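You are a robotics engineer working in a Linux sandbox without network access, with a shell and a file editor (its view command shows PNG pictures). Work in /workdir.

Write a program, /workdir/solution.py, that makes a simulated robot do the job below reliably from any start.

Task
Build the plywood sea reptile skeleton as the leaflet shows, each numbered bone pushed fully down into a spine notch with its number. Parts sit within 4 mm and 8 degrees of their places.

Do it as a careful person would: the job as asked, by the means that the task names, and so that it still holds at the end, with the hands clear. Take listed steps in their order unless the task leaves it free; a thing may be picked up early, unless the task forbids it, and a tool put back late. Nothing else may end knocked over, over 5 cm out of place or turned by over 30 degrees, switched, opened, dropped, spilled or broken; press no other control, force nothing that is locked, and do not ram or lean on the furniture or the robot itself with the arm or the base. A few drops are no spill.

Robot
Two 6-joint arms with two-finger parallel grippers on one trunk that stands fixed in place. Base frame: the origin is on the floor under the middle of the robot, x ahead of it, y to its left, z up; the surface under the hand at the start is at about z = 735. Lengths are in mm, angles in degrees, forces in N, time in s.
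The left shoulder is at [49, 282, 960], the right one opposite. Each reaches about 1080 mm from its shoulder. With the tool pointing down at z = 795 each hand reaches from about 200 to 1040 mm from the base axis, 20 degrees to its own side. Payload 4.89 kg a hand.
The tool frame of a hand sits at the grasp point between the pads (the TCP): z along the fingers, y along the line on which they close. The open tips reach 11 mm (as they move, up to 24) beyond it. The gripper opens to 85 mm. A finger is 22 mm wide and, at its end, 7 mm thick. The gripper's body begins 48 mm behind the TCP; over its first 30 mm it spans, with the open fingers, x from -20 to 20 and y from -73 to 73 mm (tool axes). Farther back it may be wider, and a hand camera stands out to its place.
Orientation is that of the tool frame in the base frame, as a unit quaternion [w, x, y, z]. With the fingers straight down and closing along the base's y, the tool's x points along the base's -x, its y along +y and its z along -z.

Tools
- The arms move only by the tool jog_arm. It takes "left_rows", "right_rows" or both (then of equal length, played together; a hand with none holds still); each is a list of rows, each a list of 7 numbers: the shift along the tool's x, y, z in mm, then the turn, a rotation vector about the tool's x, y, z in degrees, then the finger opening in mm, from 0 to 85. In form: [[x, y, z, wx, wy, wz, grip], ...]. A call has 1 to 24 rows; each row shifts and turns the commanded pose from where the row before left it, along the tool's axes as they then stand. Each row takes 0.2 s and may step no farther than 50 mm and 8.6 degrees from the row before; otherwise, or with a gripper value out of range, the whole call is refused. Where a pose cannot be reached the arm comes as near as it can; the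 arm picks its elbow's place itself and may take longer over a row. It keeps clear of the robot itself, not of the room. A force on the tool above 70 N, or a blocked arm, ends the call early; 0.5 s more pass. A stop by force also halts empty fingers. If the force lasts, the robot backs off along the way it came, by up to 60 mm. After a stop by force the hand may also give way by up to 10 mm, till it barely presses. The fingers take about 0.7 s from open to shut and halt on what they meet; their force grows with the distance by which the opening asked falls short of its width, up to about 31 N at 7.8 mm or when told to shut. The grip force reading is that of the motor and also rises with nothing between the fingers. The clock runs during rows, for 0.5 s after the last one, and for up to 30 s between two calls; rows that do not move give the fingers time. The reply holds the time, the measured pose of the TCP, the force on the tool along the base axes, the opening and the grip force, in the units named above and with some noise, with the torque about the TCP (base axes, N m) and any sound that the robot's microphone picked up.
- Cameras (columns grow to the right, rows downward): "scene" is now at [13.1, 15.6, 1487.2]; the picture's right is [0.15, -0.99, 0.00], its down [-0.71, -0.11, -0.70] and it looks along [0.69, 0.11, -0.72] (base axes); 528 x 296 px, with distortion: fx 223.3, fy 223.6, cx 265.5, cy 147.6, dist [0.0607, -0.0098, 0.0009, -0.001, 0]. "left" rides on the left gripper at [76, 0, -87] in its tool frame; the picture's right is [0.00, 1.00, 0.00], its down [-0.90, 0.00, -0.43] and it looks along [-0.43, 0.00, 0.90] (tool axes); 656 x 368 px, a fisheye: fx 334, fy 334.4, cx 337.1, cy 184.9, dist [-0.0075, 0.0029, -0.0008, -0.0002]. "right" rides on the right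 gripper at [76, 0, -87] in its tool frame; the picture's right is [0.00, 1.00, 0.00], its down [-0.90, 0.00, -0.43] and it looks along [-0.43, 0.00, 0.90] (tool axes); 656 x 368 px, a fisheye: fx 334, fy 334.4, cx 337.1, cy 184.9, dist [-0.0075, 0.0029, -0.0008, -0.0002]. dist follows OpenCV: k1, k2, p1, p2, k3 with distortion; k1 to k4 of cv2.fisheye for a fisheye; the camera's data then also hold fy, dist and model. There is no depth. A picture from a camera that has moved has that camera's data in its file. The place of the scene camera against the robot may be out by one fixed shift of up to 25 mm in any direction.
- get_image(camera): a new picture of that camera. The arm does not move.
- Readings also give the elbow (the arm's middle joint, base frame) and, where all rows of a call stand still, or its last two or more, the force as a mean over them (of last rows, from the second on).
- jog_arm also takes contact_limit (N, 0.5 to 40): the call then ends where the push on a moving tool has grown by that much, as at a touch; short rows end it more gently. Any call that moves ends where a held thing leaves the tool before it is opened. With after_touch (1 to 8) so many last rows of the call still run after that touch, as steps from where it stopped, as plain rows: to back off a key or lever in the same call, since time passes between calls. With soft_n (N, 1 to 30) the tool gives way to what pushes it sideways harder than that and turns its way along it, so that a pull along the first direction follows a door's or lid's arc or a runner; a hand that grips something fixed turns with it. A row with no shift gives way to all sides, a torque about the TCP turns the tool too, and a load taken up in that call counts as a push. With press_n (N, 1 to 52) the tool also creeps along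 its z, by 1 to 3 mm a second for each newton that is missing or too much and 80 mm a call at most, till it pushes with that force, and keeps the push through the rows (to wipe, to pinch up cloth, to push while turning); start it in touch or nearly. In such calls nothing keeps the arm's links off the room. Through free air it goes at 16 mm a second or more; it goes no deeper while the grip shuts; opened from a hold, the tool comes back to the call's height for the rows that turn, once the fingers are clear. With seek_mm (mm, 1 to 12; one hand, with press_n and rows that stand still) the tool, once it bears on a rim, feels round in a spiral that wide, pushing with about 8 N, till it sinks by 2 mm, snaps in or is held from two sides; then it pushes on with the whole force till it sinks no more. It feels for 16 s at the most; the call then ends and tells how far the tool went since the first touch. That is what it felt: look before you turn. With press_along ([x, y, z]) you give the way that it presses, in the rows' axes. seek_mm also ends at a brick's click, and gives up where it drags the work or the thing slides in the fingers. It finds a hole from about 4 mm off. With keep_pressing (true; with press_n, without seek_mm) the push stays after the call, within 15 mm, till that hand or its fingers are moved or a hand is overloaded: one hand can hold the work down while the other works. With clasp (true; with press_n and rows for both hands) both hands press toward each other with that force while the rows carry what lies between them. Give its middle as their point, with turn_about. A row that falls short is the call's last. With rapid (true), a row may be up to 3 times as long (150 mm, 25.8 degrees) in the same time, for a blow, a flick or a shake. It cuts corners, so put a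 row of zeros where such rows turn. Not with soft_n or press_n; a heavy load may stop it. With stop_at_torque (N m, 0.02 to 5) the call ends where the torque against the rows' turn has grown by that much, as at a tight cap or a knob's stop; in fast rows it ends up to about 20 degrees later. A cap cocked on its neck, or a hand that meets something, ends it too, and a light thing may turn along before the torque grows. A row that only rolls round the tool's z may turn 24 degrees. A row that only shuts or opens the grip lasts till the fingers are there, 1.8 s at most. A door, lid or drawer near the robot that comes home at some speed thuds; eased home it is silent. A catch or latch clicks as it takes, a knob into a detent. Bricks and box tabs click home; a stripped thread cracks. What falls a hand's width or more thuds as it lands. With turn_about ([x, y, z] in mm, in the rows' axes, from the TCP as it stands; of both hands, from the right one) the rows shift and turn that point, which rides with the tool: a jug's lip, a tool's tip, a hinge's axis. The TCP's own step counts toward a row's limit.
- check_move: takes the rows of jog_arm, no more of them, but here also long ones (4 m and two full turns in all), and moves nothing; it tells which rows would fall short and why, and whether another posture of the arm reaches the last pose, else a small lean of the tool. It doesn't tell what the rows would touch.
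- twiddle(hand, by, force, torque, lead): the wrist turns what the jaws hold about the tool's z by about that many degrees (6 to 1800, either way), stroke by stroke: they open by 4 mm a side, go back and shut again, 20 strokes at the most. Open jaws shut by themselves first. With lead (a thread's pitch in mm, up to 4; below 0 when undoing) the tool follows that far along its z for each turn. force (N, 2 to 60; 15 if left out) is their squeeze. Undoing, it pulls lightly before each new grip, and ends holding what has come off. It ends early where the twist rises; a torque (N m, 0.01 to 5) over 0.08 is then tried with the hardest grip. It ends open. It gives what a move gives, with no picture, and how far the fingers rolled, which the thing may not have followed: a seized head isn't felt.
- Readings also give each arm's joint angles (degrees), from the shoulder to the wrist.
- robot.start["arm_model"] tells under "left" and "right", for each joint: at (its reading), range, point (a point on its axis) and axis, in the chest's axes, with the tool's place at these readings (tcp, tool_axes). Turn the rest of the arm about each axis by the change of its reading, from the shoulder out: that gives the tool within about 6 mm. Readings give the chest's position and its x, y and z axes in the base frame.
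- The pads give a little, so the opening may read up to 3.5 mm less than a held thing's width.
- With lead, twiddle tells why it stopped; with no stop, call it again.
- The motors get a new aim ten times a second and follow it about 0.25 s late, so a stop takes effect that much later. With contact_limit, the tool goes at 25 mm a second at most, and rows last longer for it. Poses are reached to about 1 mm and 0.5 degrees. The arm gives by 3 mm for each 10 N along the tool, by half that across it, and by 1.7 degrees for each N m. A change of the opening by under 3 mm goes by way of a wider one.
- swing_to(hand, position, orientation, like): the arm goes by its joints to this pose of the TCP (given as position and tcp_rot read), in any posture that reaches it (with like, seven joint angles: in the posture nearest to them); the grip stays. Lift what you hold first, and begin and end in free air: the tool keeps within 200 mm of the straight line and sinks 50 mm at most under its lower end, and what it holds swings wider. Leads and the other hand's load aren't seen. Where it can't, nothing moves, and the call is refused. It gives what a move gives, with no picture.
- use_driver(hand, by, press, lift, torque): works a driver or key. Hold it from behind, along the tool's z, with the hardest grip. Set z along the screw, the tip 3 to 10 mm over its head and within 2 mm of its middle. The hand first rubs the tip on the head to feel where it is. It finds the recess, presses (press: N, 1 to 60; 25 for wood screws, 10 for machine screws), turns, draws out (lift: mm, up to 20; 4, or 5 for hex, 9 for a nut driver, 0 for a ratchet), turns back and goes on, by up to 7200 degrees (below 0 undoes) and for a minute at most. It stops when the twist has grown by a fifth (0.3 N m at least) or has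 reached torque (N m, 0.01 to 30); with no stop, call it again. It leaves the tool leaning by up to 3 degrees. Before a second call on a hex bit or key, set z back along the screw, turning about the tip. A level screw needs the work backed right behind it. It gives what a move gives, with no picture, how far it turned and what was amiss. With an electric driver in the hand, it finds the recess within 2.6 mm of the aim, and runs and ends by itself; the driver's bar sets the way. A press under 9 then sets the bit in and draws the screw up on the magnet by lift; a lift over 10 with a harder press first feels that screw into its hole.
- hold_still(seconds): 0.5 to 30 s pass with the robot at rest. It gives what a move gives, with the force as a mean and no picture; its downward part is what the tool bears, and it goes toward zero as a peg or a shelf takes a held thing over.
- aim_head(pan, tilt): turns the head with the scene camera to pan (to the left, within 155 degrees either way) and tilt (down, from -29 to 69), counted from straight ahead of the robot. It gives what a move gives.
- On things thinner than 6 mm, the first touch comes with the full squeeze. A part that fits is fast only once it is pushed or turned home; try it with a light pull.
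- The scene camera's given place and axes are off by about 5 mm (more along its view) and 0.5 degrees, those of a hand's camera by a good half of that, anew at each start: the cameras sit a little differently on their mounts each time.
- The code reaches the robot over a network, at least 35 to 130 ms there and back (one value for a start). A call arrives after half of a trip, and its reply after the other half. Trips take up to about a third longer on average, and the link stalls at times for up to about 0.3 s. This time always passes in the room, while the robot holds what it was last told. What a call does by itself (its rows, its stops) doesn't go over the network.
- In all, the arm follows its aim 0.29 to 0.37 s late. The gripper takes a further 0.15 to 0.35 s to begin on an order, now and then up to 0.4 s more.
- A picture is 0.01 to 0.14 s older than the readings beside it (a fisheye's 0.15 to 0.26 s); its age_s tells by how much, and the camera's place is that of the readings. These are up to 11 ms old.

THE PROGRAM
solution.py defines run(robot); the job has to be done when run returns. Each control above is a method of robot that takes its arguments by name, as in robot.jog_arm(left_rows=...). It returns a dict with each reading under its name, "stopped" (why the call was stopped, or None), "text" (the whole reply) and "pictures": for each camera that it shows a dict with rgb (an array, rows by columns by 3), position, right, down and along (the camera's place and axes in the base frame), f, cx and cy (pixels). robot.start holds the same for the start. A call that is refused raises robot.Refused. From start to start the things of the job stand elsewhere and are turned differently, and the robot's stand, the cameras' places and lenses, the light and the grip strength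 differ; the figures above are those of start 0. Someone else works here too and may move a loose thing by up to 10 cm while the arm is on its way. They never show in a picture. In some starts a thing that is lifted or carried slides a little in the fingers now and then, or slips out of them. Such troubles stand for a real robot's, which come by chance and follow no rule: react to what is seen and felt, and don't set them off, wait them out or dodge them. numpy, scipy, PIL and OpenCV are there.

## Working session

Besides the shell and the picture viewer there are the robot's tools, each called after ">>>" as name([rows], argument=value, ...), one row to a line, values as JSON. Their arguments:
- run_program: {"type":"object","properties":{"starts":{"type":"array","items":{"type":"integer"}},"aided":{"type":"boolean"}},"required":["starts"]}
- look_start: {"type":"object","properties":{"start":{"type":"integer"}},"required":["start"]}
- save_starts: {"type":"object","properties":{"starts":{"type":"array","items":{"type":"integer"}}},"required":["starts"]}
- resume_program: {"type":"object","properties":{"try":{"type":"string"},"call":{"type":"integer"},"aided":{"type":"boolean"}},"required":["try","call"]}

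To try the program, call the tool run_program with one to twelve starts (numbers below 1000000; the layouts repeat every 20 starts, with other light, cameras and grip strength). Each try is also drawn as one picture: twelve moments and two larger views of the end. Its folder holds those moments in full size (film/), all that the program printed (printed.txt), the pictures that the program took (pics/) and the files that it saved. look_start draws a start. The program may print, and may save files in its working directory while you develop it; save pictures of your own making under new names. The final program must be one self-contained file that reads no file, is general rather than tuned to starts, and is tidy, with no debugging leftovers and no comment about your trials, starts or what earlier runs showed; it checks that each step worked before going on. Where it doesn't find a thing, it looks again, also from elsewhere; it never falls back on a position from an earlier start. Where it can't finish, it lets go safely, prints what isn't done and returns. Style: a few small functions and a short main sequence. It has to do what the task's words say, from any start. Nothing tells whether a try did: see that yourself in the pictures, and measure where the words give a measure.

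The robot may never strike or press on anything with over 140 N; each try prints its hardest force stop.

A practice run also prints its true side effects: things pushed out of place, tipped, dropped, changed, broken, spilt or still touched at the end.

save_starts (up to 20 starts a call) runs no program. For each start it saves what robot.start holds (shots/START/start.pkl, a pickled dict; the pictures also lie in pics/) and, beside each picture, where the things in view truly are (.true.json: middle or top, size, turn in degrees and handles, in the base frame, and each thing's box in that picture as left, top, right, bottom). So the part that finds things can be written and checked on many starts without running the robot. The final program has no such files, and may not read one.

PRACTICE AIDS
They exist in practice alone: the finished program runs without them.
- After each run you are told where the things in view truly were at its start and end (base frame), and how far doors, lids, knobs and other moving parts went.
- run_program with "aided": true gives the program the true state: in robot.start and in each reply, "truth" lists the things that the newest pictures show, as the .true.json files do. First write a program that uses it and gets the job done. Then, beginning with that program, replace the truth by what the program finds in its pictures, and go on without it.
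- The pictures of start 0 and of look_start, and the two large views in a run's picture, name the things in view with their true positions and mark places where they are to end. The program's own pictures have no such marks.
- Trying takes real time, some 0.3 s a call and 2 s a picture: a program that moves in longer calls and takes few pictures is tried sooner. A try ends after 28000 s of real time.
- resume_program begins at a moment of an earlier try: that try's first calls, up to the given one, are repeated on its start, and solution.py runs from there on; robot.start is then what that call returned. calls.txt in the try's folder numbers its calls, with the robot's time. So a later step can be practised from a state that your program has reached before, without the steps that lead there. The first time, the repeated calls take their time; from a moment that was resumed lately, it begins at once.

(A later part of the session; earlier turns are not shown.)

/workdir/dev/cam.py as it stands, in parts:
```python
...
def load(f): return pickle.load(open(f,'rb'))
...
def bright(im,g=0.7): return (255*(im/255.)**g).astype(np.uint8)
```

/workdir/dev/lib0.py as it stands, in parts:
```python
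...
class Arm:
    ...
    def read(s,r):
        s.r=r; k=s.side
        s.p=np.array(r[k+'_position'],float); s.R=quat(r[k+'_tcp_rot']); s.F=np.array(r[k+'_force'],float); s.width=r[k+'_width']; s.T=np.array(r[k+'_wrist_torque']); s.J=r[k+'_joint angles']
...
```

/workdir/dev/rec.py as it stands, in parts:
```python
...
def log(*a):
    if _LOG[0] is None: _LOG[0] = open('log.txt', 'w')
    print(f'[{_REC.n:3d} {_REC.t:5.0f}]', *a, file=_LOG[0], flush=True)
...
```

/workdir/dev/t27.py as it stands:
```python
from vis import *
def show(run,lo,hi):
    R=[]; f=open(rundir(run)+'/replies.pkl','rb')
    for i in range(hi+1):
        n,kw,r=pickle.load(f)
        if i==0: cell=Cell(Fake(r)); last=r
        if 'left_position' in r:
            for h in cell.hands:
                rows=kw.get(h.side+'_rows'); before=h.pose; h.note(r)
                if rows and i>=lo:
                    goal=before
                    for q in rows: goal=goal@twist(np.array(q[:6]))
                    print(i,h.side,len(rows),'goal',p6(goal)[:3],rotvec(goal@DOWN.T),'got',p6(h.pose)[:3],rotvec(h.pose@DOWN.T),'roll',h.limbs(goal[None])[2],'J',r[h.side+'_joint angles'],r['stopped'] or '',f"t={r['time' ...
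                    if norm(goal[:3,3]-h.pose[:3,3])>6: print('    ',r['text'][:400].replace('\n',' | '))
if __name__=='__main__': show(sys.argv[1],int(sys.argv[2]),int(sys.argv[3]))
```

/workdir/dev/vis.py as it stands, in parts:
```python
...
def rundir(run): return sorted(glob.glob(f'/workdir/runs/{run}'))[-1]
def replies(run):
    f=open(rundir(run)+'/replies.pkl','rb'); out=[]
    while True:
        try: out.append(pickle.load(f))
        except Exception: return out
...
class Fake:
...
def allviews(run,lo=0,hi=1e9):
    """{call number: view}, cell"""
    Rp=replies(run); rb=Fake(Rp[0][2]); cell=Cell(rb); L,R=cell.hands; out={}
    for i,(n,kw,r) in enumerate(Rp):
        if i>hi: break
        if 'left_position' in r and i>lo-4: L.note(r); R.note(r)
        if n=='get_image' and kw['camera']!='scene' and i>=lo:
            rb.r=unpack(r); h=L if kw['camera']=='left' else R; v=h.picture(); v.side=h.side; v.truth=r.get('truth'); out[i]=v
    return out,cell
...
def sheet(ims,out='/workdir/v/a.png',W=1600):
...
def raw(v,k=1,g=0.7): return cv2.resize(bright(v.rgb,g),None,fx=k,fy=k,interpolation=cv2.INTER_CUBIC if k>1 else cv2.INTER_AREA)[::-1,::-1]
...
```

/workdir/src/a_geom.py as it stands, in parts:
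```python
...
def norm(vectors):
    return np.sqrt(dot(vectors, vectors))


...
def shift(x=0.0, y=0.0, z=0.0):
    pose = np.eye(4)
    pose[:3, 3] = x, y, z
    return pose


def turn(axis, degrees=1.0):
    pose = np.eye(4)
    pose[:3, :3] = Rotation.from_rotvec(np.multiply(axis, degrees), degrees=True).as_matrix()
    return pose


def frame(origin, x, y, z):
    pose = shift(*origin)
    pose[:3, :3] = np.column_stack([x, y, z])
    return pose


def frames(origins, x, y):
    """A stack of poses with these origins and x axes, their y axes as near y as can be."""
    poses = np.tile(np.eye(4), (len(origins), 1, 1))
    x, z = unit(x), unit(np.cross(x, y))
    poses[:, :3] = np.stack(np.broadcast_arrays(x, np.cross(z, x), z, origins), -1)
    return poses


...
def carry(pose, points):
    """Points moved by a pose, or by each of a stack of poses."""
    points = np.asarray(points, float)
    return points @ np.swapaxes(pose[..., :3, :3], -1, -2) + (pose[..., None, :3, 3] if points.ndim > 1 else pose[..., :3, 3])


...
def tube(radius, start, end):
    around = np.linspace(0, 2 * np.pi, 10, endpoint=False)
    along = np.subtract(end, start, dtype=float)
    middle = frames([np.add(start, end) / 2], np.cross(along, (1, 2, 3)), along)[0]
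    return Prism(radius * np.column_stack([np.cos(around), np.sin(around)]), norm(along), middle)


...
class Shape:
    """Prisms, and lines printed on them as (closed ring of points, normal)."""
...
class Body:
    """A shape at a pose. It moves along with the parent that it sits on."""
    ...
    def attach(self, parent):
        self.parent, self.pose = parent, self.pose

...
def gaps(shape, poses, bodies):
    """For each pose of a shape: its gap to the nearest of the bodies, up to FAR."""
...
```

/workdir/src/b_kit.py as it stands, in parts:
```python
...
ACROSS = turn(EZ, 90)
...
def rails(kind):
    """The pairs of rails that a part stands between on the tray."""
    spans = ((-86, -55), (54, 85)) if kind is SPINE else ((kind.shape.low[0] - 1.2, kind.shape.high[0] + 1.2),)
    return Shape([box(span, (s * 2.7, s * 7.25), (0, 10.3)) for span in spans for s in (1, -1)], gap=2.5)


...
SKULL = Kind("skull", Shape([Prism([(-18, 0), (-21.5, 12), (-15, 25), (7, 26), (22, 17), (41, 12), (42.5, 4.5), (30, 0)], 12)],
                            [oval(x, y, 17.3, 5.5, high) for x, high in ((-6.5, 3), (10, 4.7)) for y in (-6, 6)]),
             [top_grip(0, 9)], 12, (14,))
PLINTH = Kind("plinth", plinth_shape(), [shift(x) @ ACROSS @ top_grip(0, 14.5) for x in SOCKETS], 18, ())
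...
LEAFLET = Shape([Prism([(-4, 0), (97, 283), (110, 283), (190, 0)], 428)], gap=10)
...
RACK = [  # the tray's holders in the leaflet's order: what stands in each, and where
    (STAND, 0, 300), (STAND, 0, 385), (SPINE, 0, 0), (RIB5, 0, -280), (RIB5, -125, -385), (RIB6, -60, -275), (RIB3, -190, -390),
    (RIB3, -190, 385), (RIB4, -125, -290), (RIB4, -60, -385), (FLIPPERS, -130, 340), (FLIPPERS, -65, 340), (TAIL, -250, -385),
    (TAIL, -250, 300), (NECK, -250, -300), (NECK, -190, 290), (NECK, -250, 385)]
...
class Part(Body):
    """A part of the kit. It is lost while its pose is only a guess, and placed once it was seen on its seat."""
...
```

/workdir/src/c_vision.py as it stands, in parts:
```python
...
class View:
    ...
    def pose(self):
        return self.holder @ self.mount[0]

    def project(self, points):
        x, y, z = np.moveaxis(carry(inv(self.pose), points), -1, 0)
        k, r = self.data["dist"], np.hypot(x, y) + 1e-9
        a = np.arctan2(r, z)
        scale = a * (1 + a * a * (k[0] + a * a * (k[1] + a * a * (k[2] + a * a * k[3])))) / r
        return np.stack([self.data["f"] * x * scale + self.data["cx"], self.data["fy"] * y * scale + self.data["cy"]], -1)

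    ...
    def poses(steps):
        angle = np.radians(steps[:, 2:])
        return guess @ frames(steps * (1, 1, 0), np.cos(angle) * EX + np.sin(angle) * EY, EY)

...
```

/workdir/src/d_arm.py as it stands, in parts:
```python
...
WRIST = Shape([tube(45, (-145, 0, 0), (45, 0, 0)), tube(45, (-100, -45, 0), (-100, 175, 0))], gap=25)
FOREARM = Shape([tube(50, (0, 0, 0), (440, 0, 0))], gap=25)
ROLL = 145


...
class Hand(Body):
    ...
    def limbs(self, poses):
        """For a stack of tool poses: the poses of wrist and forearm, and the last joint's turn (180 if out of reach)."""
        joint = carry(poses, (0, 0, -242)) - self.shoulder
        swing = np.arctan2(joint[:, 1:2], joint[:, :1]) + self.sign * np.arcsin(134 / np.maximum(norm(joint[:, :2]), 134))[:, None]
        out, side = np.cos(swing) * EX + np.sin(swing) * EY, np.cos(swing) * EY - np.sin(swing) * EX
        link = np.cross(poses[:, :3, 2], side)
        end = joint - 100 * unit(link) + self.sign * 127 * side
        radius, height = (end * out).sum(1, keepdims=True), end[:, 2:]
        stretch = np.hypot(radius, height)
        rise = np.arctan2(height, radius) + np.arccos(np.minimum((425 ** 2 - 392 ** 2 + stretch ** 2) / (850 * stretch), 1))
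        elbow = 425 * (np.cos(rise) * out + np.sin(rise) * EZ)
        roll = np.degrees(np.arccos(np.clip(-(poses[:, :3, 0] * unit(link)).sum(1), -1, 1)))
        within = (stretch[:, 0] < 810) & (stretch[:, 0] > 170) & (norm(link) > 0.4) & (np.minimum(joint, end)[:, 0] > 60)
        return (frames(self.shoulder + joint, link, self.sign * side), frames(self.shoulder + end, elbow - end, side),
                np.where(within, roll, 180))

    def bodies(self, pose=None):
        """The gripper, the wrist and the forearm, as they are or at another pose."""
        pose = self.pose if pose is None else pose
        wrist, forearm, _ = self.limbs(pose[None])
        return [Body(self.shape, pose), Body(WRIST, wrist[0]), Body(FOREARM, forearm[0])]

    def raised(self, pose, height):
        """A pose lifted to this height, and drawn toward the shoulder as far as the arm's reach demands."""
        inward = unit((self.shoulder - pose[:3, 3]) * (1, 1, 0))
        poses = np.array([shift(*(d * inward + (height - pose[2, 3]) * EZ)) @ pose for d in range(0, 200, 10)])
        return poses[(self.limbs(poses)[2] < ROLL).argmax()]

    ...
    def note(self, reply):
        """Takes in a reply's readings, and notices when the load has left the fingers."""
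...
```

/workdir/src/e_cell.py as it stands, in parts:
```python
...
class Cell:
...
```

```bash
cd /workdir/dev; cat > t29.py <<'E'
from vis import *
st=pickle.load(open('/workdir/shots/3/start.pkl','rb')); AM=st['arm_model']
print({k:np.round(v,1).tolist() for k,v in AM['left'].items()})
def fk(side,J):
    m=AM[side]; M=shift(*st['chest position']); P=[]
    for p,a,at,j in zip(m['point'],m['axis'],m['at'],J):
        P.append(carry(M,p)); M=M@shift(*p)@turn(a,j-at)@shift(*-np.array(p))
    return np.array(P),M
def skel(r,side):
    P,M=fk(side,r[side+'_joint angles']); w,*a=r[side+'_tcp_rot']; T=frame(r[side+'_position'],*Rotation.from_quat([*a,w]).as_matrix().T)
    return P,T
names=['sh','up','up2','fore','w1','w2','fl','hand','fing','cam']
def segs(r,side):
    P,T=skel(r,side); pts=list(P)+[carry(T,(0,0,-150)),carry(T,(0,0,-60)),T[:3,3]]
    S=[np.linspace(a,b,15) for a,b in zip(pts,pts[1:])]+[np.linspace(carry(T,(76,0,-87)),carry(T,(76,0,-120)),15)]
    return np.array(S)
if __name__=='__main__':
  rows=[];free=[]
  for run in ('014_start3','014_start9','014_start27','014_start34'):
    for i,n,kw,r,extra in pickle.load(open(f'/tmp/{run}_moves.pkl','rb')):
        if n!='jog_arm': continue
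        L,R=segs(r,'left'),segs(r,'right'); D=norm(L[:,None,:,None]-R[None,:,None]).min((2,3))
        if any('meet the other' in e for e in extra):
            o=np.argsort(D.ravel())[:4]; rows.append(' '.join(f'{names[k//10]}-{names[k%10]}:{D.ravel()[k]:.0f}' for k in o))
        else: free.append(D)
  import collections
  for k,v in sorted(collections.Counter(rows).items()): print(v,k)
  print(names); print(np.min(free,0).round())
E
../py t29.py
```

```text
Traceback (most recent call last):
  File "/workdir/dev/t29.py", line 3, in <module>
    print({k:np.round(v,1).tolist() for k,v in AM['left'].items()})
             ~~~~~~~~^^^^^
numpy._core._exceptions._UFuncOutputCastingError: Cannot cast ufunc 'multiply' output from dtype('float64') to dtype('bool') with casting rule 'same_kind'
```

```bash
cd /workdir/dev; sed -i "s/^print({k:np.round.*/if __name__=='__main__': print(AM['left'])/" t29.py; ../py t29.py
```

```text
{'at': [18.67, 10.04, 0.0, 88.89, 98.95, 89.99, 18.7], 'range': [[-170.0, 170.0], [-95.0, 112.0], [0.0, 0.0], [2.0, 164.0], [-66.0, 273.0], [-170.0, 170.0], [-175.0, 175.0]], 'point': [[60.0, 420.0, 0.0], [15.8, 289.3, 0.0], [15.8, 289.3, 0.0], [128.0, 389.6, 418.5], [494.9, 265.7, 357.6], [454.2, 145.4, 357.6], [549.0, 113.3, 257.6]], 'axis': [[0.0, 0.0, -1.0], [0.3201, 0.9474, 0.0], [0.0, 0.0, 0.0], [0.3201, 0.9474, 0.0], [-0.3201, -0.9474, 0.0], [0.9474, -0.3201, 0.0003], [-0.0002, 0.0003, 1.0]], 'slides': [False, False, False, False, False, False, False], 'tcp': [549.0, 113.3, 115.6], 'tool_axes': [[-1.0, -0.0006, -0.0002], [-0.0006, 1.0, -0.0003], [0.0002, -0.0003, -1.0]]}
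1 cam-up2:123 cam-up:123 cam-sh:123 hand-sh:144
1 cam-up:105 cam-sh:105 cam-up2:105 hand-sh:135
1 cam-up:108 cam-up2:108 cam-sh:108 hand-up:177
2 cam-up:152 cam-sh:152 cam-up2:152 hand-sh:152
1 cam-up:153 cam-sh:153 cam-up2:153 hand-sh:153
1 hand-fore:142 fl-fore:143 w2-fore:143 fing-fore:146
1 hand-up2:153 hand-up:153 hand-sh:153 cam-up2:153
1 hand-up2:153 hand-up:153 hand-sh:153 cam-up2:155
1 hand-up:152 hand-up2:152 hand-sh:152 cam-sh:154
1 hand-up:153 hand-sh:153 hand-up2:153 cam-sh:154
1 hand-up:153 hand-up2:153 hand-sh:153 cam-sh:153
2 hand-up:153 hand-up2:153 hand-sh:153 cam-sh:154
4 hand-up:153 hand-up2:153 hand-sh:153 cam-sh:155
1 hand-up:153 hand-up2:153 hand-sh:153 cam-up2:154
1 hand-up:154 hand-up2:154 hand-sh:154 cam-sh:154
2 hand-up:154 hand-up2:154 hand-sh:154 cam-sh:155
1 sh-cam:100 up-cam:100 up2-cam:100 up2-w2:160
3 sh-cam:105 up-cam:105 up2-cam:105 sh-hand:179
1 sh-cam:107 up-cam:107 up2-cam:107 sh-hand:178
5 sh-cam:107 up-cam:107 up2-cam:107 sh-hand:179
3 sh-cam:108 up-cam:108 up2-cam:108 sh-hand:179
3 sh-cam:108 up-cam:108 up2-cam:108 sh-hand:180
1 sh-cam:97 up-cam:97 up2-cam:97 sh-hand:138
2 sh-cam:97 up-cam:97 up2-cam:97 up2-hand:167
2 sh-cam:98 up-cam:98 up2-cam:98 sh-hand:139
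1 sh-cam:98 up-cam:98 up2-cam:98 sh-hand:141
1 sh-cam:98 up-cam:98 up2-cam:98 up2-hand:168
1 sh-cam:99 up-cam:99 up2-cam:99 sh-hand:143
1 up-cam:99 sh-cam:99 up2-cam:99 sh-hand:141
4 up2-cam:107 up-cam:107 sh-cam:107 up2-hand:179
1 up2-cam:107 up-cam:107 sh-cam:107 up2-hand:180
1 up2-cam:108 up-cam:108 sh-cam:108 up2-hand:180
1 up2-cam:189 w2-fing:198 w1-fing:198 up2-hand:204
1 up2-cam:189 w2-fing:200 w1-fing:200 up2-hand:203
1 up2-cam:193 w2-fing:199 w1-fing:199 up2-hand:207
1 up2-cam:194 w2-fing:199 w1-fing:199 up2-hand:207
1 up2-cam:195 w2-fing:198 w1-fing:198 up2-hand:210
1 up2-cam:195 w2-fing:200 w1-fing:200 up2-hand:208
1 up2-cam:196 w2-fing:197 w1-fing:197 up2-hand:210
2 up2-cam:197 w2-fing:198 w1-fing:198 up2-hand:211
1 up2-cam:198 w2-fing:200 w1-fing:200 up2-hand:211
1 up2-cam:98 up-cam:98 sh-cam:98 up2-hand:140
1 up2-cam:99 up-cam:99 sh-cam:99 up2-hand:141
1 up2-cam:99 up-cam:99 sh-cam:99 up2-hand:142
1 w1-fing:156 w2-fing:156 w2-hand:173 w1-hand:173
1 w1-fing:191 w2-fing:191 up2-cam:198 up2-hand:211
1 w1-fing:193 w2-fing:193 up2-cam:196 up2-hand:210
1 w1-fing:193 w2-fing:193 up2-cam:199 up2-hand:213
1 w1-fing:193 w2-fing:193 up2-cam:223 w1-hand:231
1 w1-fing:194 w2-fing:194 up2-cam:198 up2-hand:211
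1 w1-fing:196 w2-fing:196 up2-cam:198 up2-hand:212
1 w1-fing:198 w2-fing:198 up2-cam:198 up2-hand:213
1 w1-fing:198 w2-fing:198 up2-cam:200 up2-hand:213
1 w1-fing:205 w2-fing:205 up2-cam:215 up2-hand:227
1 w1-fing:206 w2-fing:206 fore-fing:218 fore-hand:225
1 w1-fing:206 w2-fing:206 up2-cam:220 w1-hand:228
1 w1-fing:212 w2-fing:212 up2-hand:220 up2-fl:220
2 w2-up2:126 w2-up:126 w2-sh:126 w1-up:128
['sh', 'up', 'up2', 'fore', 'w1', 'w2', 'fl', 'hand', 'fing', 'cam']
[[565. 565. 498. 252. 132. 132. 174. 174. 224. 135.]
 [565. 565. 498. 252. 132. 132. 174. 174. 224. 135.]
 [535. 535. 473. 252. 132. 132. 174. 174. 217. 135.]
 [351. 351. 348. 264. 218. 140. 140. 125. 125. 201.]
 [271. 271. 263. 183. 183. 128. 128. 128. 128. 201.]
 [225. 225. 225. 143. 121. 121. 128. 128. 122. 114.]
 [222. 222. 222. 143. 121. 121. 133. 133. 123. 114.]
 [222. 222. 222. 143. 118. 118. 133. 133. 116. 114.]
 [270. 270. 270. 148. 129. 118. 120. 112. 113. 104.]
 [186. 186. 186. 217. 194. 186. 184. 120.  78. 169.]]
```

```bash
cd /workdir; python3 - <<'E'
s=open('src/d_arm.py').read()
s=s.replace('''FOREARM = Shape([tube(50, (0, 0, 0), (440, 0, 0))], gap=25)
''','''FOREARM = Shape([tube(50, (0, 0, 0), (440, 0, 0))], gap=25)
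UPPER_ARM = Shape([tube(60, (-60, 138, 0), (485, 138, 0)), tube(62, (0, -60, 0), (0, 205, 0)), tube(62, (425, -60, 0), (425, 205, 0))], gap=30)
''')
s=s.replace('''        return (frames(self.shoulder + joint, link, self.sign * side), frames(self.shoulder + end, elbow - end, side),
                np.where(within, roll, 180))
''','''        return [(WRIST, frames(self.shoulder + joint, link, self.sign * side)), (FOREARM, frames(self.shoulder + end, elbow - end, side)),
                (UPPER_ARM, frames(self.shoulder + 0 * end, elbow, -self.sign * side))], np.where(within, roll, 180)

    def roll(self, poses):
        return self.limbs(np.reshape(poses, (-1, 4, 4)))[1]
''')
s=s.replace('the poses of wrist and forearm, and the last','the arm\'s shapes with their poses, and the last')
s=s.replace('''        wrist, forearm, _ = self.limbs(pose[None])
        return [Body(self.shape, pose), Body(WRIST, wrist[0]), Body(FOREARM, forearm[0])]
''','''        return [Body(self.shape, pose)] + [Body(shape, poses[0]) for shape, poses in self.limbs(pose[None])[0]]
''')
s=s.replace('The gripper, the wrist and the forearm, as','The gripper and the arm, as')
s=s.replace("self.limbs(poses)[2]","self.roll(poses)")
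open('src/d_arm.py','w').write(s)
import re
s=open('src/f_task.py').read()
s=re.sub(r"hand\.limbs\(((?:[^()]|\([^()]*\))*)\)\[2\]",r"hand.roll(\1)",s)
open('src/f_task.py','w').write(s)
E
cd dev; cat > t30.py <<'E'
from vis import *
import vis; vis.FAR=120.
st=pickle.load(open('/workdir/shots/3/start.pkl','rb')); cell=Cell(Fake(st)); L,R=cell.hands
names=['grip','wrist','fore','upper']; rows=[]; free=[]; seen=set()
for run in ('014_start3','014_start9','014_start27','014_start34'):
    for i,n,kw,r,extra in pickle.load(open(f'/tmp/{run}_moves.pkl','rb')):
        if n!='jog_arm' or 'contact_limit' in kw: continue
        stop=any('meet the other' in e for e in extra); key=tuple(np.round(np.r_[r['left_position'],r['right_position']]/8))
        if key in seen and not stop: continue
        seen.add(key); L.note(r); R.note(r); B=R.bodies()
        D=np.array([[gaps(a.shape,a.pose,[b])[0] for b in B] for a in L.bodies()])
        o=np.argsort(D.ravel())[:2]; txt=' '.join(f'{names[k//4]}-{names[k%4]}:{D.ravel()[k]:.0f}' for k in o)
        if stop: rows.append(txt)
        else: free.append(D)
import collections
print(sorted(collections.Counter(rows).items()))
print(names); print(np.min(free,0).round())
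E
../py t30.py
```

```text
[('grip-upper:-4 wrist-upper:54', 2), ('grip-upper:-4 wrist-upper:55', 5), ('grip-upper:-4 wrist-upper:56', 3), ('grip-upper:-4 wrist-upper:57', 2), ('grip-upper:-5 wrist-upper:54', 2), ('grip-upper:-5 wrist-upper:55', 2), ('grip-upper:-6 wrist-upper:54', 2), ('grip-upper:-8 wrist-upper:36', 1), ('grip-upper:-9 wrist-upper:60', 1), ('grip-upper:1 wrist-upper:42', 1), ('grip-upper:12 grip-fore:26', 1), ('upper-grip:-10 upper-wrist:64', 1), ('upper-grip:-14 upper-wrist:21', 1), ('upper-grip:-14 upper-wrist:31', 1), ('upper-grip:-15 upper-wrist:30', 2), ('upper-grip:-2 wrist-grip:54', 3), ('upper-grip:-4 upper-wrist:61', 1), ('upper-grip:-4 upper-wrist:62', 1), ('upper-grip:-5 upper-wrist:35', 2), ('upper-grip:-6 upper-wrist:33', 1), ('upper-grip:-6 upper-wrist:34', 2), ('upper-grip:-6 upper-wrist:62', 1), ('upper-grip:-6 upper-wrist:63', 2), ('upper-grip:-6 upper-wrist:64', 2), ('upper-grip:-6 upper-wrist:65', 1), ('upper-grip:-7 upper-wrist:32', 1), ('upper-grip:-7 upper-wrist:33', 1), ('upper-grip:-7 upper-wrist:34', 1), ('upper-grip:-7 upper-wrist:35', 1), ('upper-grip:-7 upper-wrist:61', 2), ('upper-grip:-7 upper-wrist:62', 1), ('upper-grip:-7 upper-wrist:64', 2), ('upper-grip:-7 upper-wrist:66', 1), ('upper-grip:-8 upper-wrist:64', 1), ('upper-grip:-8 upper-wrist:66', 1), ('upper-grip:-9 upper-wrist:65', 1), ('upper-grip:10 upper-wrist:12', 1), ('upper-grip:10 upper-wrist:14', 2), ('upper-grip:11 upper-wrist:13', 1), ('upper-grip:11 upper-wrist:15', 1), ('upper-grip:13 upper-wrist:13', 1), ('upper-grip:3 upper-wrist:11', 1), ('upper-grip:5 upper-wrist:12', 1), ('upper-grip:6 upper-wrist:9', 1), ('upper-grip:7 upper-wrist:17', 1), ('upper-grip:8 upper-wrist:10', 1), ('upper-grip:8 upper-wrist:11', 2), ('upper-grip:8 upper-wrist:12', 1), ('upper-grip:9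 upper-wrist:11', 1), ('upper-grip:9 upper-wrist:13', 3), ('upper-grip:9 upper-wrist:14', 2), ('upper-grip:9 upper-wrist:15', 1), ('upper-wrist:10 upper-grip:10', 1), ('upper-wrist:13 upper-grip:17', 1), ('wrist-upper:-14 grip-upper:18', 2)]
['grip', 'wrist', 'fore', 'upper']
[[  5.   5.  27.  14.]
 [  8.  17.  63.  20.]
 [ 16.  88. 120. 120.]
 [-17. -11.  92. 120.]]
```

```bash
cd /workdir; for s in 3 34; do grep -n -E "PLAN|TROUBLE|LOCATE|INSPECT|STOP|lower False" runs/014_start$s/log.txt | cut -c1-130 | sed -n 17,32p; echo; done; grep -n -E "PLAN|TROUBLE|LOCATE|INSPECT|STOP|lower False" runs/014_start27/log.txt | cut -c1-150 | sed -n 4,40p
```

```text
334:[696   840] PLAN neck bone #15 try 1 at [ 498.43 -341.2   759.21    0.05    0.     90.49]
355:[739   891] PLAN neck bone #16 try 1 at [553.44 249.28 759.45   0.05   0.    90.49]
376:[781   944] PLAN neck bone #17 try 1 at [492.63 343.77 759.53   0.05   0.    90.49]
397:[821   988] PLAN spine #3 try 2 at [531.48 -42.42 845.86  -1.36   0.06  89.48]
404:[835  1037] TROUBLE in travel : the left hand finds no clear way
406:[836  1039] INSPECT
411:[852  1059] LOCATE spine near [530.97 -34.78 955.68]
601:[1571  2358] TROUBLE in locate : the spine is nowhere to be seen
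602:[1571  2358] INSPECT
607:[1586  2392] LOCATE stand near [533.08  15.3  808.29]
616:[1614  2427] LOCATE stand near [533.98 -96.66 809.03]
625:[1645  2483] PLAN stand #1 try 2 at [524.35  29.07 770.69 -95.17  52.79 -82.14]
629:[1652  2516] TROUBLE in pick : the left hand got no grip on the stand
630:[1652  2516] INSPECT
633:[1668  2538] LOCATE stand near [576.    33.4  765.34]
642:[1700  2578] PLAN stand #1 try 3 at [524.45  29.16 770.77  48.51  87.49  50.08]

292:[602   697] LOCATE flipper pair near [677.88  67.55 806.09]
301:[632   735] PLAN flipper pair #12 try 2 at [677.94  67.95 784.14  -0.12  -0.05  24.55]
322:[672   800] PLAN tail bone #13 try 1 at [ 507.39 -286.07  756.45    0.01    0.02   90.73]
343:[713   842] PLAN tail bone #14 try 1 at [498.7  398.88 756.37   0.01   0.02  90.73]
364:[756   894] PLAN neck bone #15 try 1 at [ 506.31 -201.08  759.44    0.01    0.02   90.73]
385:[799   941] PLAN neck bone #16 try 1 at [558.83 389.64 759.36   0.01   0.02  90.73]
406:[841   994] PLAN neck bone #17 try 1 at [497.63 483.87 759.36   0.01   0.02  90.73]
413:[854  1013] TROUBLE in travel : the left hand did not arrive: None
415:[855  1014] INSPECT
434:[872  1034] LOCATE neck bone near [654.75 246.26 891.96]
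443:[902  1075] PLAN neck bone #17 try 2 at [653.75 246.59 759.26  -0.35  -0.25   1.82]
464:[942  1137] PLAN skull #18 try 2 at [686.19  28.63 744.54  -0.46   2.22 135.28]
466:[943  1140] TROUBLE in travel : the left hand did not arrive: None
467:[943  1140] INSPECT
487:[960  1161] PLAN skull #18 try 3 at [686.19  28.63 744.54  -0.46   2.22 135.28]
500:[986  1202]   lower False off [-1.05 -0.36  0.13 -0.59  0.23  0.14] watchers 2 (1.0s)

66:[175   241] PLAN spine #3 try 1 at [785.02 -73.23 744.     0.09   0.02  90.8 ]
87:[217   291] PLAN rib 5 #4 try 1 at [ 788.99 -353.24  795.78    0.09    0.02   90.8 ]
94:[230   310] STOP stopped in row 12 (right hand): the held thing left the tool; the commanded pose is now the measured one
95:[230   310] TROUBLE in travel : the rib 5 slipped out of the right hand
96:[230   310] INSPECT
102:[247   331] LOCATE rib 5 near [ 711.63 -286.34  859.77]
118:[313   430] PLAN rib 5 #4 try 2 at [ 812.76 -312.29  749.04  -84.89   66.4   -65.26]
131:[341   487] PLAN rib 5 #4 try 3 at [ 711.44 -204.69  746.01  -68.9    68.84  -69.22]
138:[354   506] TROUBLE in travel : the right hand did not arrive: None
147:[370   523] INSPECT
153:[387   545] PLAN rib 5 #4 try 4 at [ 712.87 -203.89  749.12  -68.67   66.56  -70.55]
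157:[396   560] STOP stopped in row 1 (right hand): the held thing left the tool; the commanded pose is now the measured one
158:[398   563] TROUBLE in pick : the right hand got no grip on the rib 5
159:[398   563] INSPECT
165:[414   581] LOCATE rib 5 near [ 700.64 -203.85  747.97]
174:[447   619] PLAN rib 5 #4 try 5 at [ 712.56 -204.6   745.7    68.81   69.57   69.93]
187:[472   677] LOCATE rib 5 near [ 711.89 -204.29  783.99]
196:[506   717] PLAN rib 5 #5 try 1 at [ 665.46 -459.97  795.86    0.09    0.02   90.8 ]
217:[546   788] PLAN rib 6 #6 try 1 at [ 728.93 -349.08  804.86    0.09    0.02   90.8 ]
238:[586   832] PLAN rib 3 #7 try 1 at [ 600.51 -465.86  777.93    0.09    0.02   90.8 ]
259:[626   875] PLAN rib 3 #8 try 1 at [589.71 309.06 778.54   0.09   0.02  90.8 ]
280:[667   922] PLAN rib 4 #9 try 1 at [ 664.13 -364.97  786.93    0.09    0.02   90.8 ]
301:[708   968] PLAN rib 4 #10 try 1 at [ 730.44 -459.06  786.77    0.09    0.02   90.8 ]
308:[721   985] STOP stopped in row 9 (right hand): the held thing left the tool; the commanded pose is now the measured one
309:[721   985] TROUBLE in travel : the rib 4 slipped out of the right hand
310:[721   985] INSPECT
321:[738  1007] LOCATE rib 4 near [ 720.74 -268.2   804.32]
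337:[804  1104] PLAN rib 4 #10 try 2 at [ 725.04 -395.55  792.28   -7.19   -9.4   -73.88]
358:[844  1167] PLAN flipper pair #11 try 1 at [650.34 264.9  784.43   0.09   0.02  90.8 ]
371:[871  1206]   lower False off [ 1.44 -0.08 12.31  0.11 -0.21  0.09] watchers 2 (1.0s)
386:[897  1227] PLAN flipper pair #12 try 1 at [715.34 265.81 784.34   0.09   0.02  90.8 ]
402:[931  1266] TROUBLE in lower : the spine is not where it was
404:[932  1268] INSPECT
410:[948  1289] LOCATE flipper pair near [ 573.57 -164.69  858.33]
419:[978  1326] PLAN stand #1 try 2 at [572.7  -20.2  756.66   2.32   0.17  -0.21]
420:[978  1326] TROUBLE in plan_move : no hand can get at the stand
421:[978  1326] INSPECT
```

```bash
cd /workdir; cat > dev/lg.sh <<'E'
#!/bin/bash
# lg.sh run from to
sed -n "$2,$3p" /workdir/runs/$1/log.txt | sed -E 's/ +/ /g; s/\[ /[/g; s/ \]/]/g; s/ \([0-9.]+s\)//' | cut -c1-${W:-160}
E
chmod +x dev/lg.sh; grep -E "fit spine" runs/014_start3/log.txt | sed -n '8,66p' | awk 'NR%4==0' | sed -E 's/ +/ /g; s/d\[[^]]*\]//' | cut -c1-100; dev/lg.sh 014_start3 376 410; echo; dev/lg.sh 014_start34 487 530
```

```text
[308 407] fit spine v2 0.72  offseat [ 0.04 0.49 -0.21 -1.03 -0.11 0.1 ] (0.3s)
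[348 450] fit spine v2 0.74  offseat [-0.15 0.46 -0.63 -0.92 -0.09 0.05] (0.2s)
[388 495] fit spine v2 0.74  offseat [ 0.33 0.15 -0.61 -1.44 -0.21 -0. ] (0.2s)
[429 542] fit spine v2 0.69  offseat [-0.18 0.36 -0.54 -0.95 -0.06 -0.02] (0.2s)
[470 588] fit spine v2 0.73  offseat [-0.04 -0.01 -0.66 -1.37 -0.21 -0.13] (0.3s)
[510 631] fit spine v2 0.71  offseat [-0.12 0.22 -0.26 -1.21 -0.13 -0.08] (0.2s)
[551 681] fit spine v2 0.70  offseat [-0.03 0.51 -0.4 -0.85 0.08 -0.22] (0.2s)
[591 727] fit spine v2 0.69  offseat [ 0.43 -0.03 -0.96 -1.37 -0.24 -0.32] (0.3s)
[632 772] fit spine v2 0.69  offseat [ 0.37 -0.31 -0.9 -2.18 -0.12 0. ] (0.3s)
[674 822] fit spine v2 0.69  offseat [ 0.29 -0.26 -0.8 -2.13 -0.15 -0.02] (0.3s)
[717 873] fit spine v2 0.66  offseat [-0.4 0.51 -0.32 -1.42 -0.02 -0.02] (0.3s)
[759 924] fit spine v2 0.62  offseat [-0.97 -0.02 -0.74 -1.47 0.12 -0.25] (0.3s)
[799 970] fit spine v2 0.61  offseat [-1.49 2.19 0.51 -1.45 0.72 -0.9 ] (0.3s)
[825 1024] fit spine v1 0.80  (0.1s)
[781 944] PLAN neck bone #17 try 1 at [492.63 343.77 759.53 0.05 0. 90.49]
[781 944] plan left grip [0. 0. 38.5 127.28 127.28 0.] span 14.0 lean 0 out [0. 0. 28.] to spine [140.3 0. 45.4 -0. -0. -90.]
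[785 951] fit neck bone v1 0.71 d[-0.05 -0.62 0.16 0.34 0.12 -0.17]
[789 955] creep True to 0.0: off [0.4 -0.49 0.11] F [0.4, -0.4, 0.3]
[793 959] fit neck bone v1 0.73 d[-0.17 -0.31 0.01 -0.31 0.13 0.23] slid [-0.17 -0.31 0.01 -0.31 0.13 0.23]
[793 959] picked width 14.6
[793 959] put on spine at [533.32 -42.15 844.94 -1.1 -0.39 90.]
[799 970] fit spine v2 0.61 d[-0.17 1.15 0.41 -0.01 0.33 -0.31] offseat [-1.49 2.19 0.51 -1.45 0.72 -0.9]
[799 970] fit neck bone v2 0.77 d[-0.13 0.29 0.49 -0.12 0.31 -0.28] slid [-0.3 -0.02 0.5 -0.43 0.44 -0.05]
[801 973] creep True to 26.0: off [-0.44 -0.24 26.08] F [-0.4, 0.1, -0.2]
[804 976] creep True to 12.0: off [0.06 -0.44 10.78] F [0.0, 0.5, -0.2]
[807 977] fit spine v2 0.62 d[-0.08 0.23 0.29 0.13 0.09 -0.09] offseat [-1.56 2.44 0.8 -1.32 0.81 -1.]
[807 977] fit neck bone v2 0.74 d[0.25 0.1 0.26 -0.18 0.47 -0.06] slid [-0.05 0.09 0.76 -0.62 0.92 -0.11]
[809 979] creep True to 11.0: off [0.04 0.03 10.97] F [0.4, -0.9, -0.4]
[812 982] creep True to 0.5: off [-0.06 0.33 1.07] F [0.0, 0.9, 0.0]
[815 983] fit spine v2 0.62 d[-0.15 -0.27 0.02 -0.4 0.19 0.07] offseat [-1.71 2.17 0.83 -1.72 1. -0.93]
[815 983] fit neck bone v2 0.78 d[0.11 0.04 0.04 -0.07 0.12 -0.04] slid [0.06 0.13 0.8 -0.69 1.03 -0.15]
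[815 983] lower True off [0.21 0.34 1.46 -0.05 0.47 -0.28] watchers 2
[821 988] fit spine v2 0.59 d[0.12 0.71 0.22 0.4 -0.15 -0.18] offseat [-1.58 2.88 1.03 -1.32 0.85 -1.11]
[821 988] fit neck bone v2 0.71 d[0.01 0.28 1.31 0.98 0.57 0.42]
[821 988] put done
[821 988] PLAN spine #3 try 2 at [531.48 -42.42 845.86 -1.36 0.06 89.48]
[821 988] plan left grip [-174.1 0. 33.4 180. 0. 0.] span 4.0 lean 1 out [0. 0. 72.] to plinth [0. 0. 101. 0. 0. 0.]
[825 1024] fit spine v1 0.80 d[0.16 -2.13 0.02 0.04 -0.05 1.08]
[829 1028] creep True to 0.0: off [-0.94 -1.15 -0.65] F [0.4, -0.3, 0.4]
[833 1033] fit spine v1 0.59 d[0.04 1.18 -7.85 0.01 0.75 0.44] slid [0.04 1.18 -7.85 0.01 0.75 0.44]
[833 1033] picked width 3.8
[833 1033] put on plinth at [533.46 -40.92 743.8 0.34 0.44 90.59]
[835 1037] TROUBLE in travel : the left hand finds no clear way
[835 1037] SET DOWN spine
[836 1039] INSPECT
[852 1059] fit plinth v5 0.72 d[0.03 -0.04 -0.93 -0.18 -0.01 0.04] offseat [0. 0.39 -1.46 0.28 0.07 0.15]
[852 1059] fit stand v5 0.62 d[0.99 -0.22 -0.91 -1.3 -0.29 -0.58] offseat [-0.1 0.04 0.72 -1. -0.12 -0.88]
[852 1059] fit stand v5 0.64 d[-0.34 -0.04 -0.57 0.66 0.23 0.02] offseat [-0.6 -0.21 1.33 0.9 0.16 -0.31]
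[852 1059] inspected; placed 3

[960 1161] PLAN skull #18 try 3 at [686.19 28.63 744.54 -0.46 2.22 135.28]
[960 1161] plan left grip [0. 0. 33. 180. 0. 0.] span 12.0 lean 2 out [0. 0. 16.] to spine [200. 0. 75. 0. 0. 0.]
[964 1176] fit skull v1 0.76 d[0.85 -0.1 0.36 0.04 -0.13 -0.07]
[968 1180] creep True to 0.0: off [0.08 -1.07 -0.87] F [-0.2, -0.1, 0.2]
[972 1183] fit skull v1 0.68 d[1.48 0.03 0.47 -0.26 -2. -0.24] slid [1.48 0.03 0.47 -0.26 -2. -0.24]
[972 1183] picked width 12.7
[972 1183] put on spine at [541.51 99.3 844.11 -0.44 -0.57 90.1]
[978 1196] fit spine v2 0.61 d[-0.91 -0.26 -0.3 -0.37 0.41 -0.31] offseat [-1.04 -0.38 -0.04 -1.29 0.33 -0.76]
[978 1196] fit skull v2 0.73 d[-1.78 -0.2 -1.23 -0.28 1.78 0.28] slid [-0.26 -0.17 -0.82 -0.53 -0.22 0.02]
[980 1198] creep True to 16.0: off [0.04 -0.18 15.4] F [-0.7, -0.4, -0.1]
[983 1201] creep True to 0.5: off [0.24 -0.88 -0.] F [-0.6, 0.2, -0.8]
[986 1202] fit spine v2 0.61 d[-5.41 -2.92 3.39 0.08 5.53 0.8] offseat [-6.47 -3.15 3.44 -1.17 5.87 -0.02]
[986 1202] fit skull v2 0.70 d[-0.41 -0.11 0.14 -0.41 0.47 0.06] slid [-0.67 -0.27 -0.67 -0.94 0.25 0.08]
[986 1202] lower False off [-1.05 -0.36 0.13 -0.59 0.23 0.14] watchers 2
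[990 1205] fit spine v2 0.62 d[0.1 -0.41 2.89 -0.24 2.95 0.44] offseat [-0.92 -0.72 2.86 -1.51 3.29 -0.35]
[990 1205] fit skull v2 0.75 d[0.1 0.01 -0.08 -0.06 -0.43 -0.05] slid [-0.57 -0.27 -0.76 -1. -0.18 0.04]
[992 1207] creep True to 16.0: off [-0.72 0.28 16.56] F [-0.5, -0.5, -0.3]
[995 1210] creep True to 0.5: off [0.38 0.48 0.46] F [0.6, 0.4, 0.5]
[998 1211] fit spine v2 0.62 d[0.16 0.28 0.38 -0.07 0.33 -0.31] offseat [-0.74 -0.43 3.22 -1.59 3.61 -0.67]
[998 1211] fit skull v2 0.71 d[-0.03 -0.01 -0.13 -0.02 0.39 -0.02] slid [-0.6 -0.27 -0.89 -1.03 0.21 0.02]
[998 1211] lower True off [-0.22 0.5 1.11 0.19 0.16 0.55] watchers 2
[1004 1216] fit spine v2 0.58 d[-0.75 2.16 -1.32 -0.23 -2.3 -1.2] offseat [-1.55 1.71 1.89 -1.87 1.3 -1.83]
[1004 1216] fit skull v2 0.73 d[-1.15 1.63 3.08 0.46 3.1 1.97] offseat [-1.15 1.63 3.08 0.46 3.1 1.97]
[1004 1216] put done
[1004 1216] PLAN skull #18 try 4 at [540.43 298.43 919.34 -4.32 2.62 90.59]
[1004 1216] plan left grip [0. 0. 33. 180. 0. 0.] span 12.0 lean 5 out [0. 0. 28.] to spine [200. 0. 75. 0. 0. 0.]
[1008 1219] fit skull v1 0.77 d[0.23 -0.17 0.06 0.03 -0.08 -0.21]
[1012 1224] creep True to 0.0: off [-0.78 -1.25 1.12] F [-0.4, -0.7, -0.2]
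[1016 1227] fit skull v1 0.76 d[-0.59 0.04 1.17 0.09 1.14 -0.17] slid [-0.59 0.04 1.17 0.09 1.14 -0.17]
[1016 1227] picked width 12.4
[1016 1227] put on spine at [539.71 97.86 845.75 -2.26 -0.24 88.71]
[1017 1231] TROUBLE in travel : the left hand did not arrive: None
[1017 1231] SET DOWN skull
[1018 1232] INSPECT
[1035 1253] fit plinth v5 0.19 d[4.37 2.24 -0.56 -0.49 -0.69 0.86] offseat [4.43 1.83 -2.09 -0.23 -0.71 0.67]
[1035 1253] inspected; placed 18
[1035 1253] LOCATE plinth near [540.95 99.44 755.35]
[1068 1288] cloud 154682 from 11 views about [540.95 99.44 846.5]
[1068 1288] fit plinth? v11 0.58 d[1.66 -0.22 0.98 -4. 0.06 0.01]
[1068 1288] fit plinth? v11 0.59 d[-0.53 -1.04 0.54 -4.7 1.22 -2.54]
[1068 1288] fit plinth? v11 0.60 d[-0.16 2.85 1.7 4.15 -1.25 2.11]
[1068 1288] fit plinth? v11 0.59 d[-0.36 1.96 -0.67 -4.04 1.7 1.25]
[1068 1288] fit plinth? v11 0.60 d[4.42 0.65 1.29 -4.76 -0.22 -0.71]
[1068 1288] fit plinth? v11 0.60 d[-0.45 -2.47 -6.57 -6.12 0.76 0.05]
```

```bash
cd /workdir/dev; python3 - <<'E'
s=open('vis.py').read()
s=s.replace('''def replies(run):
    f=open(rundir(run)+'/replies.pkl','rb'); out=[]
    while True:''','''def replies(run,hi=1e9):
    f=open(rundir(run)+'/replies.pkl','rb'); out=[]
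    while True:
        if len(out)>hi: return out''').replace("Rp=replies(run); rb","Rp=replies(run,hi); rb")
s+='''
def states(run):
    f=open(rundir(run)+'/states.pkl','rb'); out=[]
    while True:
        try: out.append(pickle.load(f))
        except Exception: return out
def restore(cell,S):
    cell.tray.pose=S['tray']; cell.fixtures=[cell.fixtures[0],cell.tray]+[Body(rails(kind), shift(x, y) @ ACROSS, cell.tray) for kind,x,y in RACK]+[Body(LEAFLET,S['leaflet'])]
    for h,m in zip(cell.hands,S['mounts']): h.mount[0]=m
    cell.parts=[Part(k,P[0]) for k,P in zip([PLINTH]+[r[0] for r in RACK]+[SKULL],S['parts'])]
    for p,(pose,par,lost,placed,tries) in zip(cell.parts,S['parts']):
        p.attach(cell.tray if par=='tray' else None if par is None else cell.parts[par]); p.lost,p.placed,p.tries=lost,placed,tries
def at_call(run,call,lo,hi):
    V,cell=allviews(run,lo,hi); restore(cell,[S for S in states(run) if S['call']<=call][-1]); return V,cell
def zoom(v,pt,r=60,k=3,g=0.65):
    u=np.round(v.project(np.asarray(pt,float))).astype(int); im=np.pad(bright(v.rgb,g),((r,r),(r,r),(0,0))); u=np.clip(u,0,np.array(v.rgb.shape[1::-1]))
    return cv2.resize(im[u[1]:u[1]+2*r,u[0]:u[0]+2*r],None,fx=k,fy=k,interpolation=cv2.INTER_CUBIC)[::-1,::-1]
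'''
open('vis.py','w').write(s)
E
cat > t31.py <<'E'
from vis import *
V,cell=at_call('014_start34',965,975,1036); print(sorted(V))
pt=carry(cell.parts[3].pose,(185,0,75))
sheet([zoom(V[k],pt,66,2) for k in (977,978,985,986,989,990,997,998,1003,1004)]+[raw(V[k]) for k in (1004,1029)],W=1320)
E
../py t31.py; ../py t27.py 014_start34 1015 1022
```

```text
[977, 978, 985, 986, 989, 990, 997, 998, 1003, 1004, 1008, 1016, 1023, 1026, 1029, 1032, 1035]Traceback (most recent call last):
  File "/workdir/dev/t27.py", line 15, in <module>
    if __name__=='__main__': show(sys.argv[1],int(sys.argv[2]),int(sys.argv[3]))
                             ~~~~^^^^^^^^^^^^^^^^^^^^^^^^^^^^^^^^^^^^^^^^^^^^^^^
  File "/workdir/dev/t27.py", line 13, in show
    print(i,h.side,len(rows),'goal',p6(goal)[:3],rotvec(goal@DOWN.T),'got',p6(h.pose)[:3],rotvec(h.pose@DOWN.T),'roll',h.limbs(goal[None])[2],'J',r[h.side+'_joint angles'],r['stopped'] or '',f"t={r['time']}")
                                                                                                                       ~~~~~~~~~~~~~~~~~~~^^^
IndexError: tuple index out of range
```

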